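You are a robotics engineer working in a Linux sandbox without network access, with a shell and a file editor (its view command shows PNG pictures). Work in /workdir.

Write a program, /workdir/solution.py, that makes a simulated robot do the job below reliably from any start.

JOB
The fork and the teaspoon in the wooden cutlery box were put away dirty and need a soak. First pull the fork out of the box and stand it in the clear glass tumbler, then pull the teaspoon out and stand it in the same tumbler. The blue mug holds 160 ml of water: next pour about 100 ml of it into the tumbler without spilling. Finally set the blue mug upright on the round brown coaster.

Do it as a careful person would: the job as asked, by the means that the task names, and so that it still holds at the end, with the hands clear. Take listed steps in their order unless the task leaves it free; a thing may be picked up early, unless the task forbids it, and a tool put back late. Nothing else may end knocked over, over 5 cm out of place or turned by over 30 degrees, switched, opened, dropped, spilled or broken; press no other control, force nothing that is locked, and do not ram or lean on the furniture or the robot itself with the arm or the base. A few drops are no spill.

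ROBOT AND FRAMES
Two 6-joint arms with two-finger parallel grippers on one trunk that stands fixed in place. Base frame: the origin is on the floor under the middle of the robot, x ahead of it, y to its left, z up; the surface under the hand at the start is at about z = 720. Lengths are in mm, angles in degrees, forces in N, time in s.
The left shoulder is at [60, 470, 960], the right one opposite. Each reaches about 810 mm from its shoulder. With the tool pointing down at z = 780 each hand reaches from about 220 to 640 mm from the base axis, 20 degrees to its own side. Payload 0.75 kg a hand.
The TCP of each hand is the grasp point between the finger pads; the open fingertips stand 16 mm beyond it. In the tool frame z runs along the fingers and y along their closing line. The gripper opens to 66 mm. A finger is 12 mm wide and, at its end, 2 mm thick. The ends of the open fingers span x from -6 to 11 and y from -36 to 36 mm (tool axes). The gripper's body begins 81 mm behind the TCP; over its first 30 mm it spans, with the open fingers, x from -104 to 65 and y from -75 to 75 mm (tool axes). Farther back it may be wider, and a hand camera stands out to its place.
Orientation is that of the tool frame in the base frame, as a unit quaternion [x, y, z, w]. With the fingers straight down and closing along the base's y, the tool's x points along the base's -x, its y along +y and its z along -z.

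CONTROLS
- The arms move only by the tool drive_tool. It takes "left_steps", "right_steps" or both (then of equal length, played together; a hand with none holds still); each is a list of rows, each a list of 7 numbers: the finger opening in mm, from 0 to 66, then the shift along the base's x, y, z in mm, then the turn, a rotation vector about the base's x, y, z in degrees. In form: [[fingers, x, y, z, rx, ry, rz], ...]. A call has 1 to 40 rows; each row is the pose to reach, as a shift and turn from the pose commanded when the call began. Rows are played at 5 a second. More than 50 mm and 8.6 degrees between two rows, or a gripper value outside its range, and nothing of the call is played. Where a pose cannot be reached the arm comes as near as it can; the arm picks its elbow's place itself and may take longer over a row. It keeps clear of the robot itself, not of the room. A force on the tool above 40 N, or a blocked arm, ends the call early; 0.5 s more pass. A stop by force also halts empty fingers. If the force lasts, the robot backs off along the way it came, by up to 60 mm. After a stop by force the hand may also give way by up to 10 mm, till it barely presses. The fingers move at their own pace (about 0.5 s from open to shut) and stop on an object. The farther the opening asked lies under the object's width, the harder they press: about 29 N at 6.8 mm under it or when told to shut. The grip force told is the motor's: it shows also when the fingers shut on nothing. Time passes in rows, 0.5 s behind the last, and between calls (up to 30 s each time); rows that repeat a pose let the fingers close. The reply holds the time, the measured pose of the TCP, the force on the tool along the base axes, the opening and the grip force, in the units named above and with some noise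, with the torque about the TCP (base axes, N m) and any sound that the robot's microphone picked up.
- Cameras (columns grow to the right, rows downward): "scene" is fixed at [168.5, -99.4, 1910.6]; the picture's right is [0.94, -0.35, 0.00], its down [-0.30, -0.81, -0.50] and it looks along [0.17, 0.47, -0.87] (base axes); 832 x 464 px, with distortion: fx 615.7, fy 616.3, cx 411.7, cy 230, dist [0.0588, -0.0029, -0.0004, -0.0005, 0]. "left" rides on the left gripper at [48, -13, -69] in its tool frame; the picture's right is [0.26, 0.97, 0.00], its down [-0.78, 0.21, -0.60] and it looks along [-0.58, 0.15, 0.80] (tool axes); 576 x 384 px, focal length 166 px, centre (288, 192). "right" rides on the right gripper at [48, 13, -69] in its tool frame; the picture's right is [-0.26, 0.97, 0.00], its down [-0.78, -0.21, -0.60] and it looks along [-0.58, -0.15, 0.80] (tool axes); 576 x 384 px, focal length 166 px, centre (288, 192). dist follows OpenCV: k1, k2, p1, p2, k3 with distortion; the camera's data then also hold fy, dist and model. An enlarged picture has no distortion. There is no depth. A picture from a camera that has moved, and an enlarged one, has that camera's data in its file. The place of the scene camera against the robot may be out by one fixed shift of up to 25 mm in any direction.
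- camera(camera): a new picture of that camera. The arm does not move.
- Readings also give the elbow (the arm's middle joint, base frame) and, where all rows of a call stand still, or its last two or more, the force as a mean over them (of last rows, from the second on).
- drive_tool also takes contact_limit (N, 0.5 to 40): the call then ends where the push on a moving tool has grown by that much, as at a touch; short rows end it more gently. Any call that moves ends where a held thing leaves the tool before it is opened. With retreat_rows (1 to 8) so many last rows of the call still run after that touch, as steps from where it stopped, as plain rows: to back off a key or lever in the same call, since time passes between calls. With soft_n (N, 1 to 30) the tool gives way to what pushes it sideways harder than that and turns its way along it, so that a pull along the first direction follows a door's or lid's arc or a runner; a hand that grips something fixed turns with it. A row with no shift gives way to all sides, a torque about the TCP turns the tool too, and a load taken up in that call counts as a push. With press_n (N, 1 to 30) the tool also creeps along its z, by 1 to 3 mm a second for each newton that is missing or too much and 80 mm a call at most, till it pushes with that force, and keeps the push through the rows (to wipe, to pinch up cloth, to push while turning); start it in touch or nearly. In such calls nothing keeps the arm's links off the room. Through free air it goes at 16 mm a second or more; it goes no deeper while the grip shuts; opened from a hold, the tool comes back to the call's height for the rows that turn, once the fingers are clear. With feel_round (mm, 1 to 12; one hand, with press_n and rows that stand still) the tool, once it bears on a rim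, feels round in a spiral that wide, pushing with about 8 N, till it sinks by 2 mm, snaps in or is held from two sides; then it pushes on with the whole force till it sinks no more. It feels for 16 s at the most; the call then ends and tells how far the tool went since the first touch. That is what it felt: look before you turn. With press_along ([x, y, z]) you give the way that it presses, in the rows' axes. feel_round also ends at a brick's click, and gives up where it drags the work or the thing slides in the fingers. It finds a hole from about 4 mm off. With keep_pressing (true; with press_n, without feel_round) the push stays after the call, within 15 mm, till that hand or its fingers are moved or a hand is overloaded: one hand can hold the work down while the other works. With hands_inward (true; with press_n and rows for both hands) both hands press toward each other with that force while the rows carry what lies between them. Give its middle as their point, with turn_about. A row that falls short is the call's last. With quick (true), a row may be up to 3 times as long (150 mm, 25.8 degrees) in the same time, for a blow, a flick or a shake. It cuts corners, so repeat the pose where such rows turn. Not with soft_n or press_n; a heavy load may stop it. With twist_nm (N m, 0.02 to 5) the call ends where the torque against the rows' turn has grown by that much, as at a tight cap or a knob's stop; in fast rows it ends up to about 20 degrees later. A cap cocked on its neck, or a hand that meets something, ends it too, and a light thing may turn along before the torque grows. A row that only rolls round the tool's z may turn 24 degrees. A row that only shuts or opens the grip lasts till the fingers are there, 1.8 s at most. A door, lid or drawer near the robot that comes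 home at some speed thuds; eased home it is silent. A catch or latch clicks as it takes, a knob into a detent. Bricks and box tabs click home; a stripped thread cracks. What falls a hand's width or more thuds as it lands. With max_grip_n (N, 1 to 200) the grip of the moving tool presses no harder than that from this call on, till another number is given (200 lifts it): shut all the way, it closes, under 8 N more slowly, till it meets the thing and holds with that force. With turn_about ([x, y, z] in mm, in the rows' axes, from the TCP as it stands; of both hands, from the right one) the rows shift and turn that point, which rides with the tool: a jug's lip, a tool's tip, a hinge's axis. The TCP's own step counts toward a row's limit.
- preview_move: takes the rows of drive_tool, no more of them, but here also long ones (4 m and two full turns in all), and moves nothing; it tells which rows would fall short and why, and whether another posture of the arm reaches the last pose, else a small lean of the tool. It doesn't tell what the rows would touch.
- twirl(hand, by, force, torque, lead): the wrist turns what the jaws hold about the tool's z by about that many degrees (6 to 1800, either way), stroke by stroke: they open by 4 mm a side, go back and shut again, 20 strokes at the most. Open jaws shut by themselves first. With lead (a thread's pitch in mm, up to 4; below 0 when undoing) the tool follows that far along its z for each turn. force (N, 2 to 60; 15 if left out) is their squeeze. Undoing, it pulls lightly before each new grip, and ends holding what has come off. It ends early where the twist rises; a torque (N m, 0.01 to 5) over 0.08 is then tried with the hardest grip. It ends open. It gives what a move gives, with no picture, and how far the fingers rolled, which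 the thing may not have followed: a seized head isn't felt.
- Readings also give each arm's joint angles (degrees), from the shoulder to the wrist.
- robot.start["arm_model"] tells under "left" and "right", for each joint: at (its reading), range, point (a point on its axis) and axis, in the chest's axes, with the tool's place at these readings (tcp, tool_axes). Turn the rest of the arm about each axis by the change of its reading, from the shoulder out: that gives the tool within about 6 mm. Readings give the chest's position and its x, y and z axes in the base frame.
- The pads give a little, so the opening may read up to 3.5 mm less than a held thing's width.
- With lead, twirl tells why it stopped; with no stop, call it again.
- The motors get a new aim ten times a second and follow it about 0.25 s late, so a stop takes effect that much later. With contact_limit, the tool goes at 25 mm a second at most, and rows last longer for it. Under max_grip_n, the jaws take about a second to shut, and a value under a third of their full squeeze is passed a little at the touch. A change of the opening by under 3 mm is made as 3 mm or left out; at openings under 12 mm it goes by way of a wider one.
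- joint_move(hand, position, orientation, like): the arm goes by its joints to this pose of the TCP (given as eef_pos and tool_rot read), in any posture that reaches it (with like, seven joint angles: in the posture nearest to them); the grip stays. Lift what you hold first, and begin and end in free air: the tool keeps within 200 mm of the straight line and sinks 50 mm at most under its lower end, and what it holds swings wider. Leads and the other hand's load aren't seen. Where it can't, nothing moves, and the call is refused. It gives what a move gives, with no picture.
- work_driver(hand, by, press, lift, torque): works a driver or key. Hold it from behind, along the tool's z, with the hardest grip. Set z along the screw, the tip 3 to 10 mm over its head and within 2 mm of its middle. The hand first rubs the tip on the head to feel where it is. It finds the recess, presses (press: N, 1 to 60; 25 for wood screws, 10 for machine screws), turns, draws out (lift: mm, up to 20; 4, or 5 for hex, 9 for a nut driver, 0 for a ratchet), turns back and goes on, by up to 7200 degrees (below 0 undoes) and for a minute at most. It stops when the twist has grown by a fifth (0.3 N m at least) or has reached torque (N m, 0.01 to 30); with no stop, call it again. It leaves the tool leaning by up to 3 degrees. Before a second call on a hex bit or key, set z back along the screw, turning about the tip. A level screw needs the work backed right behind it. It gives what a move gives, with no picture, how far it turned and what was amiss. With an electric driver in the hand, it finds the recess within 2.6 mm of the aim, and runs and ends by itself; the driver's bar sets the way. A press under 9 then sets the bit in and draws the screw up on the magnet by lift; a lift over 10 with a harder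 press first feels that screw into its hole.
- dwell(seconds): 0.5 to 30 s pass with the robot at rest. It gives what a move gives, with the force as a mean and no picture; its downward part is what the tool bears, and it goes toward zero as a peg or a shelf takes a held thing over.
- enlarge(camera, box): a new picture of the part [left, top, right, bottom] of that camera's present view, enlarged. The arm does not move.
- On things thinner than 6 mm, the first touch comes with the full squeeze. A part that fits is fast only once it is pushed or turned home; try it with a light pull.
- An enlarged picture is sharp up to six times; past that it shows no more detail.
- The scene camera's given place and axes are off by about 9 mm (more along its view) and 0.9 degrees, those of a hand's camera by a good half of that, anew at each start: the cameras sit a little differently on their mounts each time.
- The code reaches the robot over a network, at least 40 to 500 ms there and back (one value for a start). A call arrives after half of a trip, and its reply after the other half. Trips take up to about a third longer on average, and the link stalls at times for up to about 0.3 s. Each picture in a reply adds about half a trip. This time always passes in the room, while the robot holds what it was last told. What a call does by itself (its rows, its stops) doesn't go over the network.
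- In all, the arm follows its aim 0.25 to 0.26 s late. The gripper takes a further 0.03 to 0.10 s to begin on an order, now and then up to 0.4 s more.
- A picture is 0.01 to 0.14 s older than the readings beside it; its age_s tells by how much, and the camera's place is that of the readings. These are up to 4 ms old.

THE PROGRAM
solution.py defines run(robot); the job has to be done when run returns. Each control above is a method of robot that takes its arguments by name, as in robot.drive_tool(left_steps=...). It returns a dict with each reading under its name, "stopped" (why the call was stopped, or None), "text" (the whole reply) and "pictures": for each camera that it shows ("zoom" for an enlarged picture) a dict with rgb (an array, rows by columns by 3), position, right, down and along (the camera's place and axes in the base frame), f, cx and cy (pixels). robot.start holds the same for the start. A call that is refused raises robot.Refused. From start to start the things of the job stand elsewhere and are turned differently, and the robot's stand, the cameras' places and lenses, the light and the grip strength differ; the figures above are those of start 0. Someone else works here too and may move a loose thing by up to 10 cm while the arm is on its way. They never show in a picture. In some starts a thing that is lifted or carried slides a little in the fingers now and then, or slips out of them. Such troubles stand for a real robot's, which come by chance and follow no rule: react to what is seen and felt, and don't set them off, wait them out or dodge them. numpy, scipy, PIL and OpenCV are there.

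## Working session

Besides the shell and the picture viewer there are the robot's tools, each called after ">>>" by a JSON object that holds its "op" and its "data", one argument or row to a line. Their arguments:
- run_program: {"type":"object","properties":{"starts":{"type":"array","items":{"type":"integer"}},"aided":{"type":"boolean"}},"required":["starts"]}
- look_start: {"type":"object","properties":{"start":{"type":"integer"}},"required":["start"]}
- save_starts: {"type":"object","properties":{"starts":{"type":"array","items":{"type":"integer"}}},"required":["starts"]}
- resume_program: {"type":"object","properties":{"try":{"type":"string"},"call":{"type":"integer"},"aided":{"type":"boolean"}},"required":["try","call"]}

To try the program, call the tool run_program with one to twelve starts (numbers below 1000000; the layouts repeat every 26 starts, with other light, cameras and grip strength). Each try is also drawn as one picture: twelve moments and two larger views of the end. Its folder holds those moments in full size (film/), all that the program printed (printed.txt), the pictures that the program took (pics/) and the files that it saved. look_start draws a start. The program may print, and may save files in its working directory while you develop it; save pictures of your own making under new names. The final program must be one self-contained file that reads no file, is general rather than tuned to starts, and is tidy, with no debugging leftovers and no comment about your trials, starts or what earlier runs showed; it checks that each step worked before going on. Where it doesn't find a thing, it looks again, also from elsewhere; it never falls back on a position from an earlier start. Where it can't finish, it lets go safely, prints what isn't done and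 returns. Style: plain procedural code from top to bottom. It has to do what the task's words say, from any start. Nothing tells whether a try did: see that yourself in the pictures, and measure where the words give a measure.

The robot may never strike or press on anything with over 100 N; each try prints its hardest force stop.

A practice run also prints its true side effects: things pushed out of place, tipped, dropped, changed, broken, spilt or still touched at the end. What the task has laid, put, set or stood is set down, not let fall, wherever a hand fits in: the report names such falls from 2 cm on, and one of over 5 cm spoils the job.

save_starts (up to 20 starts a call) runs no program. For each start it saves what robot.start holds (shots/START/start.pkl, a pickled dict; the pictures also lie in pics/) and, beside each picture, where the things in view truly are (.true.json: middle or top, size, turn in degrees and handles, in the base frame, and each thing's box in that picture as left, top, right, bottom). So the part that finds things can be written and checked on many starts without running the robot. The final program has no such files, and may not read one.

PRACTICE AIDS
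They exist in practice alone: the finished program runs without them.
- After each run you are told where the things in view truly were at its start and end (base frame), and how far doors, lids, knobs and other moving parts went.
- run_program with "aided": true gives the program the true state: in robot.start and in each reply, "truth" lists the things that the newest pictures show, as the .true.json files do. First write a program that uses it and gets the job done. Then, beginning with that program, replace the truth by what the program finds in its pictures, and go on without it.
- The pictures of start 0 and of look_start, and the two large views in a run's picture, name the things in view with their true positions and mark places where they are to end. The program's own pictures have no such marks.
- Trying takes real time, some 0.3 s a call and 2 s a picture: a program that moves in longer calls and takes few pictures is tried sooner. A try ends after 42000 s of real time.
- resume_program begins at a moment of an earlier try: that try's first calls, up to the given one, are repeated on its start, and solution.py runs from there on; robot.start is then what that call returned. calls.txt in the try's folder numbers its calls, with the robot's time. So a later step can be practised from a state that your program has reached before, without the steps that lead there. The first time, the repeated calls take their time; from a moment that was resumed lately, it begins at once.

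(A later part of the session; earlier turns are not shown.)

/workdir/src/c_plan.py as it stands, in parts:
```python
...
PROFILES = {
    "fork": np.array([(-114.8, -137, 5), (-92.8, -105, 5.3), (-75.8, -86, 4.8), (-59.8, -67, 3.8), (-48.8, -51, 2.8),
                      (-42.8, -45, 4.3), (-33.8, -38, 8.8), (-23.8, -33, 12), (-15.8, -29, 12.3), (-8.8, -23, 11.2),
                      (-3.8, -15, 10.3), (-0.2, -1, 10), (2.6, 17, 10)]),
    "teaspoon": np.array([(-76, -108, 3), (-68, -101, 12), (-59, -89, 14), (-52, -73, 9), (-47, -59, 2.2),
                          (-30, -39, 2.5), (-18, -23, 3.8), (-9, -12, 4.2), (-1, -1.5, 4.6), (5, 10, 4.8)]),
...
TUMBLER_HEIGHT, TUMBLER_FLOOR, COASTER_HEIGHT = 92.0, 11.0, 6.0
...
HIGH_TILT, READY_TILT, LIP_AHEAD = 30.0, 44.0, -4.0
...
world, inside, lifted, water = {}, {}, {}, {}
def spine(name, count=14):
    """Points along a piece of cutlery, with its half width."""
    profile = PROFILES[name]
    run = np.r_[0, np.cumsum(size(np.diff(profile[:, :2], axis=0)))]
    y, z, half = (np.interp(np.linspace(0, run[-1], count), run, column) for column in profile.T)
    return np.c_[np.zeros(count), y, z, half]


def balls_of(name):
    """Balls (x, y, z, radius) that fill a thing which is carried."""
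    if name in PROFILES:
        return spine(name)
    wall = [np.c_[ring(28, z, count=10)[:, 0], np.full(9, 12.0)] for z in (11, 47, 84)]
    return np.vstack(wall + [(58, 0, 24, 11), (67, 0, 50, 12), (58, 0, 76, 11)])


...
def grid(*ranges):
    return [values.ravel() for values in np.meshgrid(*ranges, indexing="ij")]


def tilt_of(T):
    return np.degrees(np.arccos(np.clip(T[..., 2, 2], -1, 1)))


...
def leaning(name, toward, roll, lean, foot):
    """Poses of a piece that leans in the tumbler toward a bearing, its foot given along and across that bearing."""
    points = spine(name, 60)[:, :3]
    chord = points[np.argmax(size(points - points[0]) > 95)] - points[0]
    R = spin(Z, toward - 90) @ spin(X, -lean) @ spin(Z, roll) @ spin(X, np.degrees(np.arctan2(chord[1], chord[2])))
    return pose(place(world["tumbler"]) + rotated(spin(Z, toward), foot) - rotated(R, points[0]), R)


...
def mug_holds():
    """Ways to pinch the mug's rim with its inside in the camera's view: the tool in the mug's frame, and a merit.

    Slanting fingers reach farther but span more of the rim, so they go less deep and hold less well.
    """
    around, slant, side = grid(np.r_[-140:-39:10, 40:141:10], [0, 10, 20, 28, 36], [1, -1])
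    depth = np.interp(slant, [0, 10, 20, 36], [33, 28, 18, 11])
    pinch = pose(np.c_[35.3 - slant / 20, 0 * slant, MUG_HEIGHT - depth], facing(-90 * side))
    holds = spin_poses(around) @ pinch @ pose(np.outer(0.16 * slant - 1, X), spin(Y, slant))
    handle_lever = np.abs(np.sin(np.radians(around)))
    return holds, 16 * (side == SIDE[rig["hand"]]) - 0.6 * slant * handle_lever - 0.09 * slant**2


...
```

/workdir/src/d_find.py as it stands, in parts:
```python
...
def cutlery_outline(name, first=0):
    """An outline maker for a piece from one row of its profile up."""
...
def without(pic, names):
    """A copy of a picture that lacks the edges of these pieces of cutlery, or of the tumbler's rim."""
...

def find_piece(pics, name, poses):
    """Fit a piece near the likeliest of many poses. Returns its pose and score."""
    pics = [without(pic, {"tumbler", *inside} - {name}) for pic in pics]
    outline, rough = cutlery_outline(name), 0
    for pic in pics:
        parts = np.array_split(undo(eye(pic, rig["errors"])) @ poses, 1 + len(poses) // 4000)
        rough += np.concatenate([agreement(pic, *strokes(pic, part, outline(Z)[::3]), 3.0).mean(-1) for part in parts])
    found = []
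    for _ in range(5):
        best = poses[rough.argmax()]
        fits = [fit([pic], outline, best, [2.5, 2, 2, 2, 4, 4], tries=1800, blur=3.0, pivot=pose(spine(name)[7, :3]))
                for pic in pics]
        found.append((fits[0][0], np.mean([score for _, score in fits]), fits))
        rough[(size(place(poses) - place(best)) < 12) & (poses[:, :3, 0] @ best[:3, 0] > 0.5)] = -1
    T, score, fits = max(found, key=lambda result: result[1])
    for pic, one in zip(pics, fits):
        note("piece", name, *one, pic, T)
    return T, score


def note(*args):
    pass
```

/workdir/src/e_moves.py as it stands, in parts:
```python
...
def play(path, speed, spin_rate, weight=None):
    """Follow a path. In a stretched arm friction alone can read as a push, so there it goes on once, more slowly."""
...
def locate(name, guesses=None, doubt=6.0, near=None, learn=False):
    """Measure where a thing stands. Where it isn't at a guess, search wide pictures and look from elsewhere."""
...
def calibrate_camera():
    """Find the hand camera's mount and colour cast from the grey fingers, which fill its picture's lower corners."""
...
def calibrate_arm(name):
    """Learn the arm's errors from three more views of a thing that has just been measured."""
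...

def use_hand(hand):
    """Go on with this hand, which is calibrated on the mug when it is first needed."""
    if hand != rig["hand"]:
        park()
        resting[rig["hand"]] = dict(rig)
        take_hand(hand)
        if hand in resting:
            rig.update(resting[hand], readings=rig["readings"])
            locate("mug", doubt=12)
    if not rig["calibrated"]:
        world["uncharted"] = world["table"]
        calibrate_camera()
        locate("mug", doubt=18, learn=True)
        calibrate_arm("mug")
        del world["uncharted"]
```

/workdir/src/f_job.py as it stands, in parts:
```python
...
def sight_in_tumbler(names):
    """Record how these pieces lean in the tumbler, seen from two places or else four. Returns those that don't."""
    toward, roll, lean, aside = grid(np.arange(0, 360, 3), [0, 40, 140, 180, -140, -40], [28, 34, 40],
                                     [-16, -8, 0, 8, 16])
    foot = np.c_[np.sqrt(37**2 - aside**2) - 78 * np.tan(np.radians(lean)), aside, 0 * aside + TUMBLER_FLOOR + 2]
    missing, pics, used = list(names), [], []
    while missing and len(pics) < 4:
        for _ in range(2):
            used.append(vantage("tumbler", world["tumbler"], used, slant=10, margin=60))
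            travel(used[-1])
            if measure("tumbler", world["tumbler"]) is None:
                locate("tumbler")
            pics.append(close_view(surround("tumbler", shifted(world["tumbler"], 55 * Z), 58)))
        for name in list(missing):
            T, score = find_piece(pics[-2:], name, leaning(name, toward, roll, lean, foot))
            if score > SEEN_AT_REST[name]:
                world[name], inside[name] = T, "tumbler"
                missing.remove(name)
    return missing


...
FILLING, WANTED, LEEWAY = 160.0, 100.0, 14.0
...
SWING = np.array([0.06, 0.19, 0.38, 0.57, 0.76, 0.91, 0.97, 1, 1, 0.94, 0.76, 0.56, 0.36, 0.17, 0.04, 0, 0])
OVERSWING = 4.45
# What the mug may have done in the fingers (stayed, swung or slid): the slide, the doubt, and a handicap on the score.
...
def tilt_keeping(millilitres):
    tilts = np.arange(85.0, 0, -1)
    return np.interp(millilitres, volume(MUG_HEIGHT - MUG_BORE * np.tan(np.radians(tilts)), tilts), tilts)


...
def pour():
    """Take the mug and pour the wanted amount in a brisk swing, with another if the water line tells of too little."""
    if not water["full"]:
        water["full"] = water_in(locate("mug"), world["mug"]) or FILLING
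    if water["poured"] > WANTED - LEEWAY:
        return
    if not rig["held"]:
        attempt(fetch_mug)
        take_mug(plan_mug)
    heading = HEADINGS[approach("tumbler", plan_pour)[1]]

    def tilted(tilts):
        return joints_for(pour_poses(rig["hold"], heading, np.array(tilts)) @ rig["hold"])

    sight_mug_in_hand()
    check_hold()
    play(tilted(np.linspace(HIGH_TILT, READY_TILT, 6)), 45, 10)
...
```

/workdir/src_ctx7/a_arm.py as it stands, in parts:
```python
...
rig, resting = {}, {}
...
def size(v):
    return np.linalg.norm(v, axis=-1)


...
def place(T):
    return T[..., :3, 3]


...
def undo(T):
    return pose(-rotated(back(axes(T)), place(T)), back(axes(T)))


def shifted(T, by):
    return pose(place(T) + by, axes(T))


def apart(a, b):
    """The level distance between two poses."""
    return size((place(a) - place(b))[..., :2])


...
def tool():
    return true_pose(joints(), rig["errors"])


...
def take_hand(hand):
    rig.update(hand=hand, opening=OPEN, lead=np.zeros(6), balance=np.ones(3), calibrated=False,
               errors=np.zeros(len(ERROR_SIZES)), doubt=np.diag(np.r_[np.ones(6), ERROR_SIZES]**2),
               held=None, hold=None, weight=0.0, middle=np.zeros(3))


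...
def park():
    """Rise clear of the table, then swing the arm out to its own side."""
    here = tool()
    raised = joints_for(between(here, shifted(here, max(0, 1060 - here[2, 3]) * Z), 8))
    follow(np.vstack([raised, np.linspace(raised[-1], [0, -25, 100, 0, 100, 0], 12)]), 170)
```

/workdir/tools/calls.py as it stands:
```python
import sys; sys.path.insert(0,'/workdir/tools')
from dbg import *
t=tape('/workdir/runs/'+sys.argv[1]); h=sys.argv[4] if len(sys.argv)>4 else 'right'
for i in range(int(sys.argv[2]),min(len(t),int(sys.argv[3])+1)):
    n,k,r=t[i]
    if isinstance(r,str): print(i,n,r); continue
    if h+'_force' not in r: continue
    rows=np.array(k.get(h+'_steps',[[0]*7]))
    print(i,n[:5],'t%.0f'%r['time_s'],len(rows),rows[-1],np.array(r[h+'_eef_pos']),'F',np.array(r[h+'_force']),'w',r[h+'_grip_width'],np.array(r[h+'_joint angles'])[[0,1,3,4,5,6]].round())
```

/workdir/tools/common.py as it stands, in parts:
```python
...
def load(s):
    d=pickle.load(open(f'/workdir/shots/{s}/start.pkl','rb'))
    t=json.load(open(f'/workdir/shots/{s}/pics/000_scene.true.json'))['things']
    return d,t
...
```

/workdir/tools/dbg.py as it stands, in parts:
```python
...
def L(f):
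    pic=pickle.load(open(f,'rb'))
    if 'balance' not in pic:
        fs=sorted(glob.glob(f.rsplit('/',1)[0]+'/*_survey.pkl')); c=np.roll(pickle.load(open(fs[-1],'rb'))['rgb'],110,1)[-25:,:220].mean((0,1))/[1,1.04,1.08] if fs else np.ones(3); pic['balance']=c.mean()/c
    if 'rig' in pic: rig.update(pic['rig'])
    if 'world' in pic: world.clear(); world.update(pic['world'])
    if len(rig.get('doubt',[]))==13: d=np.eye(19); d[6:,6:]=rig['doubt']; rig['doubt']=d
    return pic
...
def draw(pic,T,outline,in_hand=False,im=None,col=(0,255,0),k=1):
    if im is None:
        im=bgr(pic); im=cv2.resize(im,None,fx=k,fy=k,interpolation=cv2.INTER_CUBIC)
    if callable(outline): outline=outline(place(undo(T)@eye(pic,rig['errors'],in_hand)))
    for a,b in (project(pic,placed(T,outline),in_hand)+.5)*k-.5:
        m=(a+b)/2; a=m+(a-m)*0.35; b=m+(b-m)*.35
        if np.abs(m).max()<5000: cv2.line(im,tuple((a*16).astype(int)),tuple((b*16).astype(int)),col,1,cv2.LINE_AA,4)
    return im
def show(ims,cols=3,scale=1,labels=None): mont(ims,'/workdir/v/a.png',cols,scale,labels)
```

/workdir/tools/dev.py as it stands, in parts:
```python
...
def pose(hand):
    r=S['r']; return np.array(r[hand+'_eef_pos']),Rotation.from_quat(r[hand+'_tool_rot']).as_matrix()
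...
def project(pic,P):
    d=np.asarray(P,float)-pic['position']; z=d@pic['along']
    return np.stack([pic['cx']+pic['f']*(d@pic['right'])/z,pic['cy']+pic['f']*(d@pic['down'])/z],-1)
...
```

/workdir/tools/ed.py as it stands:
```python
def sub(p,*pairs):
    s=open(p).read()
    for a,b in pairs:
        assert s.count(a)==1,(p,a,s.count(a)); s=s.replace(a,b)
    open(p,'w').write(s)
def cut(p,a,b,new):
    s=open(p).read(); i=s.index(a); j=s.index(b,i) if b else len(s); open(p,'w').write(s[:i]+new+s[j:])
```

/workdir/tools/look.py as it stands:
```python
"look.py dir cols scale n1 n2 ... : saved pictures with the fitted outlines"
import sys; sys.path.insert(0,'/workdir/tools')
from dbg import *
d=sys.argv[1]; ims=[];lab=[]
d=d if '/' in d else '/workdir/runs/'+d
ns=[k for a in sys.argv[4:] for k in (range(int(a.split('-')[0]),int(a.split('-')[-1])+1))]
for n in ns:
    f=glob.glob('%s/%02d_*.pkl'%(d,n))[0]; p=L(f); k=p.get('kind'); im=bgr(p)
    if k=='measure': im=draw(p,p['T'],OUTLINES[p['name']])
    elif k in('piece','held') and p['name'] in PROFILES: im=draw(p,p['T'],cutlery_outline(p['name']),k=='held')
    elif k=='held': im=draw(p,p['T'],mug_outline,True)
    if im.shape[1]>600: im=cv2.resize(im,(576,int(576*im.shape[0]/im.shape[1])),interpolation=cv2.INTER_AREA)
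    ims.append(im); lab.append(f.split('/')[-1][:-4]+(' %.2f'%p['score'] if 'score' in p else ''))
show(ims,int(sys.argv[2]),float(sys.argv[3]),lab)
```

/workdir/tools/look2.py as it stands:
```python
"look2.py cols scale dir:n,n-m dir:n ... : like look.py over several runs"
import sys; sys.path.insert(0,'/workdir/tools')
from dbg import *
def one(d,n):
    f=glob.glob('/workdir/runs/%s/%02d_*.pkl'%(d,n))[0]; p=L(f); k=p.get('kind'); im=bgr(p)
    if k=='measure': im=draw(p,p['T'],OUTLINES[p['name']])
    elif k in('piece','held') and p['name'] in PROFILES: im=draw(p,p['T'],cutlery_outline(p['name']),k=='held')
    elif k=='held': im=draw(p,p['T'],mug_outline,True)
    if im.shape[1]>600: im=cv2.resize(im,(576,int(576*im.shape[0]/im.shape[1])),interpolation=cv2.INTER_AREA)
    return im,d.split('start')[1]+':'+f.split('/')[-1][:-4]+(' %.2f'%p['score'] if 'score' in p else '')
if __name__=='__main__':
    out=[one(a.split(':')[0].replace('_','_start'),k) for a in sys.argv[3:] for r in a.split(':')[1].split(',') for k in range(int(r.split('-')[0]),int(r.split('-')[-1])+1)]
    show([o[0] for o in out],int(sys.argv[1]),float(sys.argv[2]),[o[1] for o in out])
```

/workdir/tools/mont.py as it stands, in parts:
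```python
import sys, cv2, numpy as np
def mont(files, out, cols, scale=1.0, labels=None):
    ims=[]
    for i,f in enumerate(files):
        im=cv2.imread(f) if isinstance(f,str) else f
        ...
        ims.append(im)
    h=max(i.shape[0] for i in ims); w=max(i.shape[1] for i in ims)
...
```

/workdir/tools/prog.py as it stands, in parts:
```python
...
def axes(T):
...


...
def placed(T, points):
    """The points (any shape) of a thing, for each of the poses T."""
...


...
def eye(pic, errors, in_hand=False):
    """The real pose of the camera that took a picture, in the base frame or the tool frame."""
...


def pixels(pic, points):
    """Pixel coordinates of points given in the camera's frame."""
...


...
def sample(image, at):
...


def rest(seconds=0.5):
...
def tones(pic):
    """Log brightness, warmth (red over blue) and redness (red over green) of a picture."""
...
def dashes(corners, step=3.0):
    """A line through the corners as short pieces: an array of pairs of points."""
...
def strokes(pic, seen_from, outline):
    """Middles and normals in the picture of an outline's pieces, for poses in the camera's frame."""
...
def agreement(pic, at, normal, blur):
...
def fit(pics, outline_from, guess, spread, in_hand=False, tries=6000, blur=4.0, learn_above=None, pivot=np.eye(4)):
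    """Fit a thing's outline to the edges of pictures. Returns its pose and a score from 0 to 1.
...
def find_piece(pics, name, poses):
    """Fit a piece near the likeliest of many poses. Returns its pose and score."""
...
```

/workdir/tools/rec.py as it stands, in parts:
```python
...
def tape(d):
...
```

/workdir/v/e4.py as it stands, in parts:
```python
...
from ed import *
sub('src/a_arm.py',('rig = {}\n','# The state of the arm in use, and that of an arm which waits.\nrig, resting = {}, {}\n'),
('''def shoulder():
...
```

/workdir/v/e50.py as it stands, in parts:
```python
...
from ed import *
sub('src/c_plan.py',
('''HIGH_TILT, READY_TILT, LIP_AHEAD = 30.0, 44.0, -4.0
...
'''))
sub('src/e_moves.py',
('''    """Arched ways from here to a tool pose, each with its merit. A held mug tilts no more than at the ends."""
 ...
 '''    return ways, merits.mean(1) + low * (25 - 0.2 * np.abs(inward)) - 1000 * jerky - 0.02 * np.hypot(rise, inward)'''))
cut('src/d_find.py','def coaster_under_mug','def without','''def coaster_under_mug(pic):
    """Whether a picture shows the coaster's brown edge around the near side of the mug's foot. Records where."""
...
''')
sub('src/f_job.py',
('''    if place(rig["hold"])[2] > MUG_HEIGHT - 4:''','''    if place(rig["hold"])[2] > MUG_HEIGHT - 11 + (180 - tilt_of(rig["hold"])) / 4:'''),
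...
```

```bash
cd /workdir && python3 tools/look2.py 3 0.9 039_107:60,61,62,63,64 039_109:59; python3 tools/calls.py 039_start107 209 219
```

```text
209 drive t393 12 [  0.  -11.8   5.  -73.3  -6.1 -11.3   0.2] [ 339.3 -134.9  896.4] F [2.4 3.5 2.5] w 6.6 [ 69.  24. 101. -49.  69.  17.]
210 dwell t394 1 [0 0 0 0 0 0 0] [ 339.3 -134.9  896.4] F [2.1 3.  1.6] w 6.6 [ 69.  24. 101. -49.  69.  17.]
212 drive t396 2 [ 0.  -0.1  2.2  2.2 -1.  -0.1 -0.3] [ 337.5 -136.5  893.2] F [ -4.3 -17.3  -2.8] w 6.6 [ 69.  25. 101. -49.  69.  17.]
213 drive t400 17 [ 0.   3.3  3.6 20.8  3.1 -1.  -0.1] [ 338.7 -134.5  897.7] F [  0.   -0.5 -12.7] w 5.6 [ 69.  25. 100. -50.  70.  17.]
214 dwell t401 1 [0 0 0 0 0 0 0] [ 339.2 -133.4  898.2] F [ -0.3   3.2 -12.5] w 5.6 [ 69.  25. 100. -50.  70.  17.]
216 drive t404 10 [  0.   -4.9  -6.4 -24.4   0.6  -5.5  -4.1] [ 337.9 -134.8  894.7] F [2.3 3.2 1.8] w 5.6 [ 71.  26. 102. -54.  70.  28.]
217 drive t408 17 [ 0.   2.7  6.3 21.   3.9 -0.5 -0.2] [ 336.8 -134.6  896.1] F [ -3.1  -1.6 -12.7] w 5.6 [ 71.  25. 102. -54.  70.  29.]
218 dwell t409 1 [0 0 0 0 0 0 0] [ 336.8 -134.6  896.2] F [ -2.3  -2.1 -12. ] w 5.6 [ 71.  25. 102. -54.  70.  29.]
```

View /workdir/v/a.png

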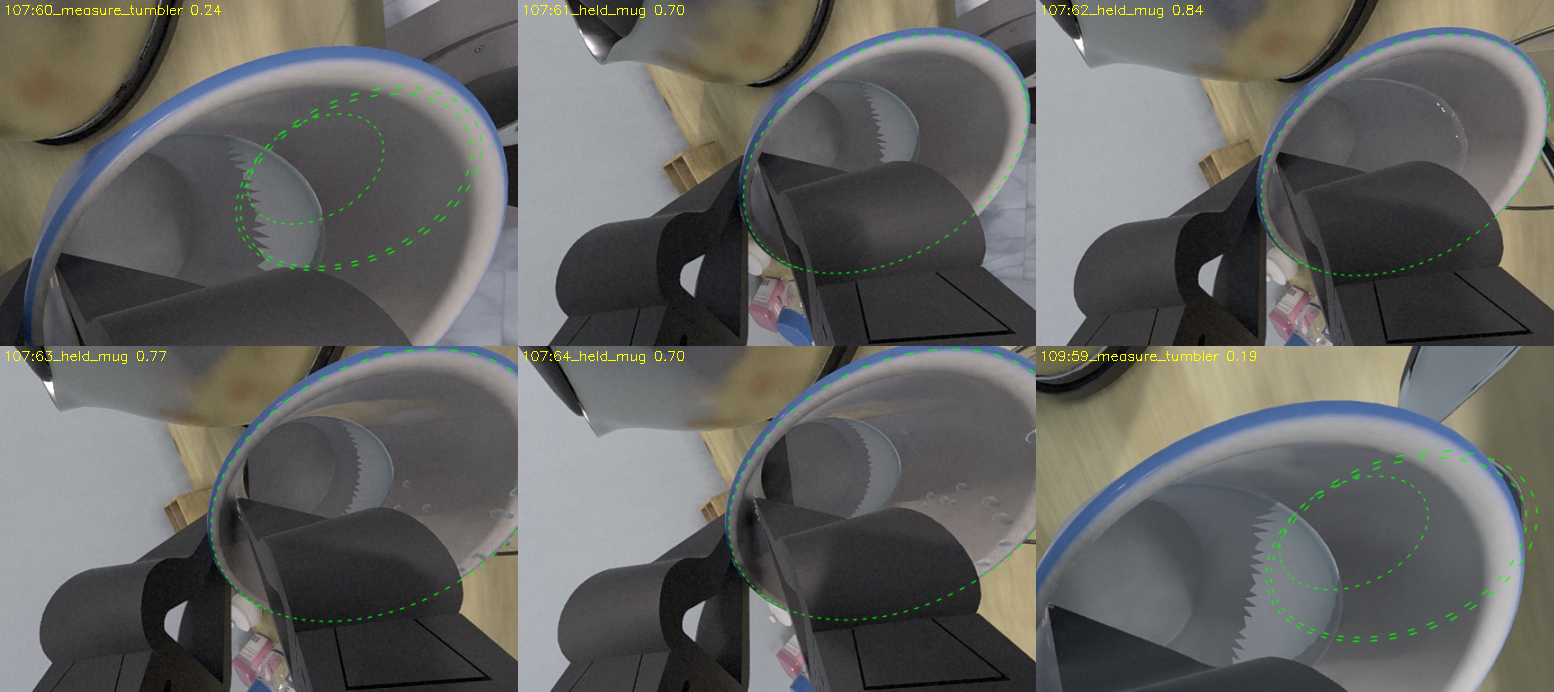

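```bash
cd /workdir && grep -B6 -A6 "measure mug 0.0" runs/039_start109/log.txt | cut -c1-150 | sed 's/  */ /g'; grep "measure mug" runs/039_start109/log.txt | cut -c1-70; grep -c "measure \(mug\|coaster\|box\) 0.[0-3]" runs/03[3459]_*/log.txt | grep -v ":0"; grep -c "measure tumbler 0.[0-2]" runs/03[3459]_*/log.txt | grep -v ":0"; python3 - <<'E'
import sys; sys.path.insert(0,'tools')
from dbg import *
for d in sorted(glob.glob('runs/03[3459]_*')):
    t=tape(d); h=[(i,x[2]['heard']) for i,x in enumerate(t) if i and not isinstance(x[2],str) and x[2].get('heard')]
    if h: print(d,h)
E
```

```text
 23 c79 t155 plan set the mug down 42.0
 23 c82 t165 held mug 0.59 [ -1.3 -34.6 61.1] moved [ 0.8 -0.3 0.4] [-0.3 -0.6 0.1] 
 24 c82 t165 water 50.25 0.066 tilt 0.3 ml 164 w 4.3
 24 c83 t167 slid [-1.5 -0.7 -0.3]
 24 c85 t173 snap set [285.4 36.8 783. ] w 4.3
 24 c91 t184 measure mug 0.79 [247.7 36.1 722. ] moved [-4.3 2.3 -0.5] [-0.5 0. 0. ] 
 25 c95 t196 measure mug 0.06 [281.1 39. 721.9] moved [25.3 21.2 -0. ] [-0.1 0.1 0. ] 
 26 c100 t201 measure mug 0.70 [212.1 36.2 723.4] moved [ 0.3 -0.5 1.4] [0.8 0.5 0. ] 
 27 c104 t208 measure box 0.70 [ 619.1 -125.7 720.8] moved [ 4.8 -8.7 0.8] [-0.4 0.3 -0.5] [-0. -0. 2.7 2.2 3.3 3.3]
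 28 c105 t214 seen box 1.0
 28 c107 t215 measure box 0.63 [ 622.9 -125. 723. ] moved [ 3.3 -0.3 2.3] [ 1.1 -0.5 3. ] [-0. -0. 2.7 2.2 3.3 3.3]
 29 c107 t215 grasp fork [ 49.7 52.3 67. -88.8 38.8 90.1] steep 24.0
 29 c109 t217 piece fork 0.76 [585.6 -46.8 866.9] moved [1. 4.6 0.9] [-1.1 -2.5 -5.1] 
 13 c44 t80 measure mug 0.66 [255.4 137.8 723.3] moved [-6.6 -2.2  3.3
 15 c54 t102 measure mug 0.86 [285.6 142.3 723.3] moved [-29.1   1.7  
 16 c57 t107 measure mug 0.86 [295.1 141.3 723.3] moved [-8.9  3.4 -0.
 17 c60 t113 measure mug 0.89 [295.1 135.  723.3] moved [ 1.6  6.1 -0.
 18 c63 t119 measure mug 0.82 [295.9 134.9 723.3] moved [-0.8  0.3 -0.
 19 c68 t133 measure mug 0.71 [294.8 135.  725.2] moved [ 1.  -0.4  1.
 20 c71 t140 measure mug 0.69 [295.3 135.  722.8] moved [ 1.1 -0.5 -2.
 24 c91 t184 measure mug 0.79 [247.7  36.1 722. ] moved [-4.3  2.3 -0.
 25 c95 t196 measure mug 0.06 [281.1  39.  721.9] moved [25.3 21.2 -0.
 26 c100 t201 measure mug 0.70 [212.1  36.2 723.4] moved [ 0.3 -0.5  1
 53 c182 t356 measure mug 0.75 [212.   37.1 723.6] moved [-1.4  2.   0
 54 c186 t361 measure mug 0.76 [211.9  37.  723.6] moved [-0.7  1.3  0
 55 c189 t366 measure mug 0.82 [211.2  35.5 723.3] moved [-0.6 -0.4 -0
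 67 c239 t468 measure mug 0.88 [401.5 -28.4 728.6] moved [-0.7  1.9  2
runs/035_start79/log.txt:40
runs/035_start81/log.txt:42
runs/039_start109/log.txt:1
runs/034_start76/log.txt:5
runs/035_start83/log.txt:1
runs/039_start107/log.txt:2
runs/039_start109/log.txt:2
runs/035_start81 [(201, 'thud')]
runs/039_start95 [(108, 'thud')]
```

```bash
cd /workdir && cat > v/t42.py <<'E'
import sys,re; sys.path.insert(0,'tools')
from dbg import *
rows=[]
for d in sorted(glob.glob('runs/03[59]_*')):
    Ls=open(d+'/log.txt').read().split('\n'); k=0
    for i,l in enumerate(Ls):
        if ' grasp mug' in l: k=2
        if ' held mug' in l and k:
            k-=1
            if k==0 and ' water' in Ls[i+1]:
                w=float(Ls[i+1].split()[-1]); p=pickle.load(open(glob.glob(d+'/%02d_*.pkl'%int(l.split()[0]))[0],'rb')); T=p['T']
                rim=placed(T,95*Z); up=axes(T)[:,2]; s=np.degrees(np.arctan2(up[0],-up[2]))
                xt=rim[0]-up[0]/-up[2]*(16-rim[2])
                rows.append((s,rim[2],rim[0],xt,np.degrees(np.arcsin(up[1]))*np.sign(rim[1]),w))
rows=np.array(sorted(rows,key=lambda r:(r[1]<-25,r[0]))); print('slant rimz axis_x@rim axis_x@tip lean w'); print(rows)
E
python3 v/t42.py
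```

```text
slant rimz axis_x@rim axis_x@tip lean w
[[ -0.3 -19.6   1.3   1.5   1.7   4.2]
 [  0.  -20.9   1.8   1.7   1.1   4.5]
 [  0.1 -16.8   1.5   1.5   1.5   3.8]
 [  0.4 -17.3   1.6   1.4   1.    3.7]
 [  0.6 -15.8   2.    1.7   0.9   4. ]
 [  0.6 -22.3   3.4   3.   -0.4   3.9]
 [  0.6 -19.5   3.    2.7   0.2   3.7]
 [  0.9 -21.3   2.7   2.1  -0.9   3.7]
 [  1.2 -18.    2.5   1.8   1.5   5.1]
 [  1.3 -16.5   2.4   1.7   1.2   4.4]
 [  1.4 -20.5   1.    0.2   1.1   4. ]
 [  1.7 -23.9   4.4   3.3  -1.3   4.1]
 [  1.8 -21.1   1.1  -0.    1.1   4.2]
 [  9.9 -18.3   6.    0.   -2.8   4.2]
 [ 10.  -15.8   3.5  -2.1   0.3   4.9]
 [ 10.2 -18.    4.5  -1.6  -0.2   4.8]
 [ 10.4 -24.8   3.8  -3.7   0.1   6.3]
 [ 11.1 -14.8   4.   -2.    0.5   5. ]
 [ 20.  -14.7   5.6  -5.6  -0.4   7. ]
 [ 21.7 -16.6   6.6  -6.4   0.5   7. ]
 [ 23.1  -5.7   4.7  -4.6   0.2   6.5]
 [ 24.2   9.2   5.1   2.1  -1.    5.3]
 [ 26.9 -10.5   5.1  -8.3  -0.8   7.7]
 [ -1.4 -33.7   2.1   3.3   0.5   5.2]
 [ -1.1 -31.1   4.    4.9   0.8   3.8]
 [ -1.1 -32.6   2.1   3.    0.6   5.5]
 [ -0.8 -35.1   1.3   2.    0.6   5.5]
 [ -0.6 -34.1   1.7   2.2  -0.    5.3]
 [  0.1 -35.    1.    0.9  -0.5   5.3]
 [  0.4 -35.2   1.7   1.4   0.3   5.5]
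 [  0.4 -30.9   1.4   1.1  -0.5   3.7]
 [  0.5 -33.5   0.3  -0.2   0.8   4.4]
 [  0.6 -26.7   1.8   1.4  -0.1   4.7]
 [  7.9 -29.2   3.9  -2.4   0.7   6.6]
 [  8.6 -29.2   4.9  -2.    0.3   5.8]
 [  8.9 -27.3   3.8  -3.   -0.1   6.7]
 [  9.  -28.    6.5  -0.5  -4.5   5.2]
 [  9.6 -26.4   4.6  -2.6   0.2   5.8]
 [ 10.1 -28.1   3.6  -4.2   0.3   6.7]]
```

```bash
cd /workdir && cat > v/e51.py <<'E'
import sys; sys.path.insert(0,'tools')
from ed import *
sub('src/c_plan.py',
('''for z in (11, 47, 84)]
    return np.vstack(wall + [(58,''','''for z in (11, 84)]
    return np.vstack(wall + [(0, 0, 39, 40), (0, 0, 58, 40), (58,'''),
('0.16 * slant - 1','0.13 * slant - 3'))
sub('src/a_arm.py',('balance=np.ones(3), calibrated=False,','balance=np.ones(3), calibrated=False, offset=np.zeros(3),'))
cut('src/e_moves.py','def use_hand',None,'''def shift_chart(by):
    world.update({name: shifted(T, by) for name, T in world.items() if name not in ("stand", "arms")})


def use_hand(hand):
    """Go on with this hand. The second one is calibrated on the mug, which also tells how its chart is offset."""
    if hand != rig["hand"]:
        park()
        before = resting[rig["hand"]] = dict(rig)
        take_hand(hand)
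        rig.update(resting.get(hand, {}), readings=before["readings"])
        shift_chart(rig["offset"] - before["offset"])
    if not rig["calibrated"]:
        was, world["uncharted"] = world["mug"], world["table"]
        calibrate_camera()
        locate("mug", doubt=18, learn=True)
        calibrate_arm("mug")
        del world["uncharted"]
        if apart(world["mug"], was) < 60:
            rig["offset"], world["mug"] = (place(world["mug"]) - place(was)) * [1, 1, 0], was
            shift_chart(rig["offset"])
''')
sub('src/f_job.py',
('''    for _ in range(2):
        play(tilted([READY_TILT]), 20, 8)
        topping_up = (WANTED - water["poured"]) / 8 if water["poured"] > LEEWAY else 0
        peak = min(tilt_keeping(water["full"] - WANTED) + OVERSWING + topping_up, 79)
''','''    needed = tilt_keeping(water["full"] - WANTED)
    peak = min(needed + OVERSWING, STEEPEST)
    for _ in range(2):
        play(tilted([READY_TILT]), 20, 8)
'''),
('''        if water["poured"] > WANTED - LEEWAY:
            break
''','''        if water["poured"] > WANTED - LEEWAY:
            break
        reached = peak + tilt_of(tool() @ undo(rig["hold"])) - READY_TILT
        peak = min(reached + 0.8 * (needed - tilt_keeping(left)), STEEPEST)
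'''),
('OVERSWING = 4.45','OVERSWING, STEEPEST = 4.45, 82.0'))
E
python3 v/e51.py && python3 tools/build.py v/dev.py; cat > v/t43.py <<'E'
"at-rest fits: present vs absent"
import sys,re,os; os.environ['OMP_NUM_THREADS']='1'; os.environ['OPENBLAS_NUM_THREADS']='1'; sys.path.insert(0,'tools')
from dbg import *
from multiprocessing import Pool
cv2.setNumThreads(1)
def ridge(pic,name,T):
    s=spine(name,30); c,l,r=(sample(tones(pic),project(pic,placed(T,s[:,:3]+side*(s[:,3:]+3)*X))) for side in (0,1,-1))
    return np.minimum(np.sqrt(np.maximum(((c-l)*(c-r)).sum(-1),0))/0.12,1).mean()
def paired(pic,name,T):
    y,z,h=spine(name,50)[:,1:].T
    a=[agreement(pic,*strokes(pic,undo(eye(pic,rig['errors']))@T,dashes(np.c_[s*h,y,z],99)),1.2) for s in(1,-1)]
    return np.minimum(*a).mean()
def one(job):
    d,n,name,present=job
    pics=[L(glob.glob(d+'/%02d_*.pkl'%k)[0]) for k in (n,n+1)]
    inside.clear(); inside.update({k:'tumbler' for k in PROFILES if k in world})
    if not present and name=='teaspoon': world['fork']=pics[0]['T']
    if name=='fork' and not present: return None
    toward, roll, lean, aside = grid(np.arange(0, 360, 3), [0, 40, 140, 180, -140, -40], [28, 34, 40],[-16, -8, 0, 8, 16])
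    foot = np.c_[np.sqrt(37**2 - aside**2) - 78 * np.tan(np.radians(lean)), aside, 0 * aside + TUMBLER_FLOOR + 2]
    got=[]; prog.note=lambda k,*a:got.append(a)
    T,sc=find_piece(pics,name,leaning(name,toward,roll,lean,foot))
    return (d[5:],n,name,present,sc,np.mean([ridge(a[3],name,a[1]) for a in got]),np.mean([paired(a[3],name,a[1]) for a in got]),size(place(got[0][1])-place(got[1][1])))
jobs=[]
for d in sorted(glob.glob('runs/03[459]_*')):
    seen={}
    for l in open(d+'/log.txt'):
        m=re.search(r'(\d+) c(\d+) t\d+ piece (\w+) ',l)
        if m: seen.setdefault((m.group(3),m.group(2)),[]).append(int(m.group(1)))
    pairs=[(k[0],v[0]) for k,v in seen.items() if len(v)==2]
    jobs.append((d,pairs[0][1],'teaspoon',False))
    jobs+=[(d,n,k,'start95' not in d) for k,n in pairs if k=='teaspoon']
R=[r for r in Pool(os.cpu_count()).map(one,jobs) if r]
pickle.dump(R,open('v/rest.pkl','wb')); np.set_printoptions(precision=2)
for p in(True,False):
    A=np.array([r[4:] for r in R if r[3]==p]); print(p,len(A)); print(np.quantile(A,[0,.05,.15,.5,.85,.95,1],0))
E
nproc; time python3 v/t43.py
```

```text
2
True 70
[[ 0.27  0.21  0.12  0.45]
 [ 0.31  0.37  0.15  0.74]
 [ 0.34  0.55  0.19  1.55]
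 [ 0.39  0.84  0.25  2.91]
 [ 0.44  0.91  0.33  6.55]
 [ 0.46  0.92  0.37 10.83]
 [ 0.51  0.94  0.37 17.55]]
False 40
[[ 0.21  0.14  0.02  0.22]
 [ 0.21  0.19  0.06  1.12]
 [ 0.23  0.23  0.07  1.7 ]
 [ 0.27  0.34  0.1   4.87]
 [ 0.33  0.43  0.14  8.71]
 [ 0.39  0.58  0.17 10.46]
 [ 0.42  0.59  0.23 14.41]]
real	0m47.230s
user	1m25.278s
sys	0m3.389s
```

```bash
cd /workdir && cat > v/e52.py <<'E'
import sys; sys.path.insert(0,'tools')
from ed import *
cut('src/d_find.py','def find_piece','def note(','''def standing_out(pic, name, seen_from, count):
    """The share of a piece's length along which its colour differs from what lies on both sides of it."""
    line = spine(name, count).astype(np.float32)
    across = np.stack([line[:, :3] + side * (line[:, 3:] + 3) * np.float32(X) for side in (0, 1, -1)])
    middle, left, right = np.moveaxis(sample(tones(pic), pixels(pic, placed(np.float32(seen_from), across))), -3, 0)
    return np.sqrt(np.clip(((middle - left) * (middle - right)).sum(-1) / 0.14**2, 0, 1)).mean(-1)


def find_piece(pics, name, poses):
    """Fit a piece near the likeliest of many poses. Returns its pose and a score from its edges and its colour."""
    pics = [without(pic, {"tumbler", *inside} - {name}) for pic in pics]
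    outline, rough = cutlery_outline(name), 0
    for pic in pics:
        rough += np.concatenate([
            agreement(pic, *strokes(pic, part, outline(Z)[::3]), 3.0).mean(-1) + 0.6 * standing_out(pic, name, part, 14)
            for part in np.array_split(undo(eye(pic, rig["errors"])) @ poses, 1 + len(poses) // 4000)])
    found = []
    for _ in range(5):
        best = poses[rough.argmax()]
        fits = [fit([pic], outline, best, [2.5, 2, 2, 2, 4, 4], tries=1800, blur=3.0, pivot=pose(spine(name)[7, :3]))
                for pic in pics]
        scores = [(score, standing_out(pic, name, undo(eye(pic, rig["errors"])) @ T, 40))
                  for pic, (T, score) in zip(pics, fits)]
        found.append((fits[np.sum(scores, 1).argmax()][0], np.mean(scores), fits, scores))
        rough[(size(place(poses) - place(best)) < 12) & (poses[:, :3, 0] @ best[:3, 0] > 0.5)] = -1
    T, score, fits, scores = max(found, key=lambda result: result[1])
    for pic, one, each in zip(pics, fits, scores):
        note("piece", name, one[0], np.mean(each), pic, T)
    return T, score


''')
sub('v/t43.py',("    if name=='fork' and not present: return None\n",""),
("for k,n in pairs if k=='teaspoon']","for k,n in pairs if k=='teaspoon']+[(d,n,k,True) for k,n in pairs if k=='fork']"),
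("""for p in(True,False):
    A=np.array([r[4:] for r in R if r[3]==p]); print(p,len(A)); print(np.quantile(A,[0,.05,.15,.5,.85,.95,1],0))""",
"""for n,p in(('teaspoon',True),('teaspoon',False),('fork',True)):
    S=sorted([r for r in R if r[2:4]==(n,p)],key=lambda r:r[4]*(1 if p else -1)); A=np.array([r[4:] for r in S]); print(n,p,len(A),np.quantile(A[:,0],[0,.05,.15,.5,.85,.95,1])); print([(r[0],r[1],round(r[4],2)) for r in S[:5]])"""))
E
python3 v/e52.py && python3 tools/build.py v/dev.py && time python3 v/t43.py
```

```text
teaspoon True 70 [0.47 0.55 0.58 0.62 0.67 0.68 0.7 ]
[('035_start102', 81, np.float32(0.47)), ('039_start98', 39, np.float32(0.52)), ('034_start55', 50, np.float32(0.52)), ('039_start128', 79, np.float32(0.55)), ('035_start73', 39, np.float32(0.55))]
teaspoon False 40 [0.27 0.3  0.32 0.38 0.47 0.5  0.51]
[('039_start95', 65, np.float32(0.51)), ('039_start95', 39, np.float32(0.51)), ('039_start95', 43, np.float32(0.5)), ('039_start95', 61, np.float32(0.49)), ('039_start95', 25, np.float32(0.49))]
fork True 107 [0.49 0.56 0.59 0.65 0.69 0.72 0.77]
[('039_start95', 37, np.float32(0.49)), ('039_start95', 59, np.float32(0.5)), ('039_start95', 25, np.float32(0.5)), ('035_start84', 56, np.float32(0.55)), ('034_start55', 48, np.float32(0.55))]
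real	2m0.876s
user	3m35.070s
sys	0m5.447s
```

```bash
cd /workdir && cat > v/t44.py <<'E'
import sys,re; sys.path.insert(0,'tools')
from dbg import *
ims=[];lab=[]
for a in sys.argv[1:]:
    d,n,name=a.split(':'); d='runs/'+d.replace('_','_start'); n=int(n)
    pics=[L(glob.glob(d+'/%02d_*.pkl'%k)[0]) for k in (n,n+1)]
    if pics[0]['name']!=name: world['fork']=pics[0]['T']
    inside.clear(); inside.update({k:'tumbler' for k in PROFILES if k in world})
    toward, roll, lean, aside = grid(np.arange(0, 360, 3), [0, 40, 140, 180, -140, -40], [28, 34, 40],[-16, -8, 0, 8, 16])
    foot = np.c_[np.sqrt(37**2 - aside**2) - 78 * np.tan(np.radians(lean)), aside, 0 * aside + TUMBLER_FLOOR + 2]
    got=[]; prog.note=lambda k,*a:got.append(a)
    T,sc=find_piece(pics,name,leaning(name,toward,roll,lean,foot))
    for g in got: ims.append(draw(g[3],g[1],cutlery_outline(name))); lab.append('%s %.2f'%(a,g[2]))
show(ims,4,0.7,lab)
E
python3 v/t44.py 039_95:65:teaspoon 039_95:39:teaspoon 039_95:43:teaspoon 039_95:37:fork 035_102:81:teaspoon 039_98:39:teaspoon
```

```text
(no output)
```

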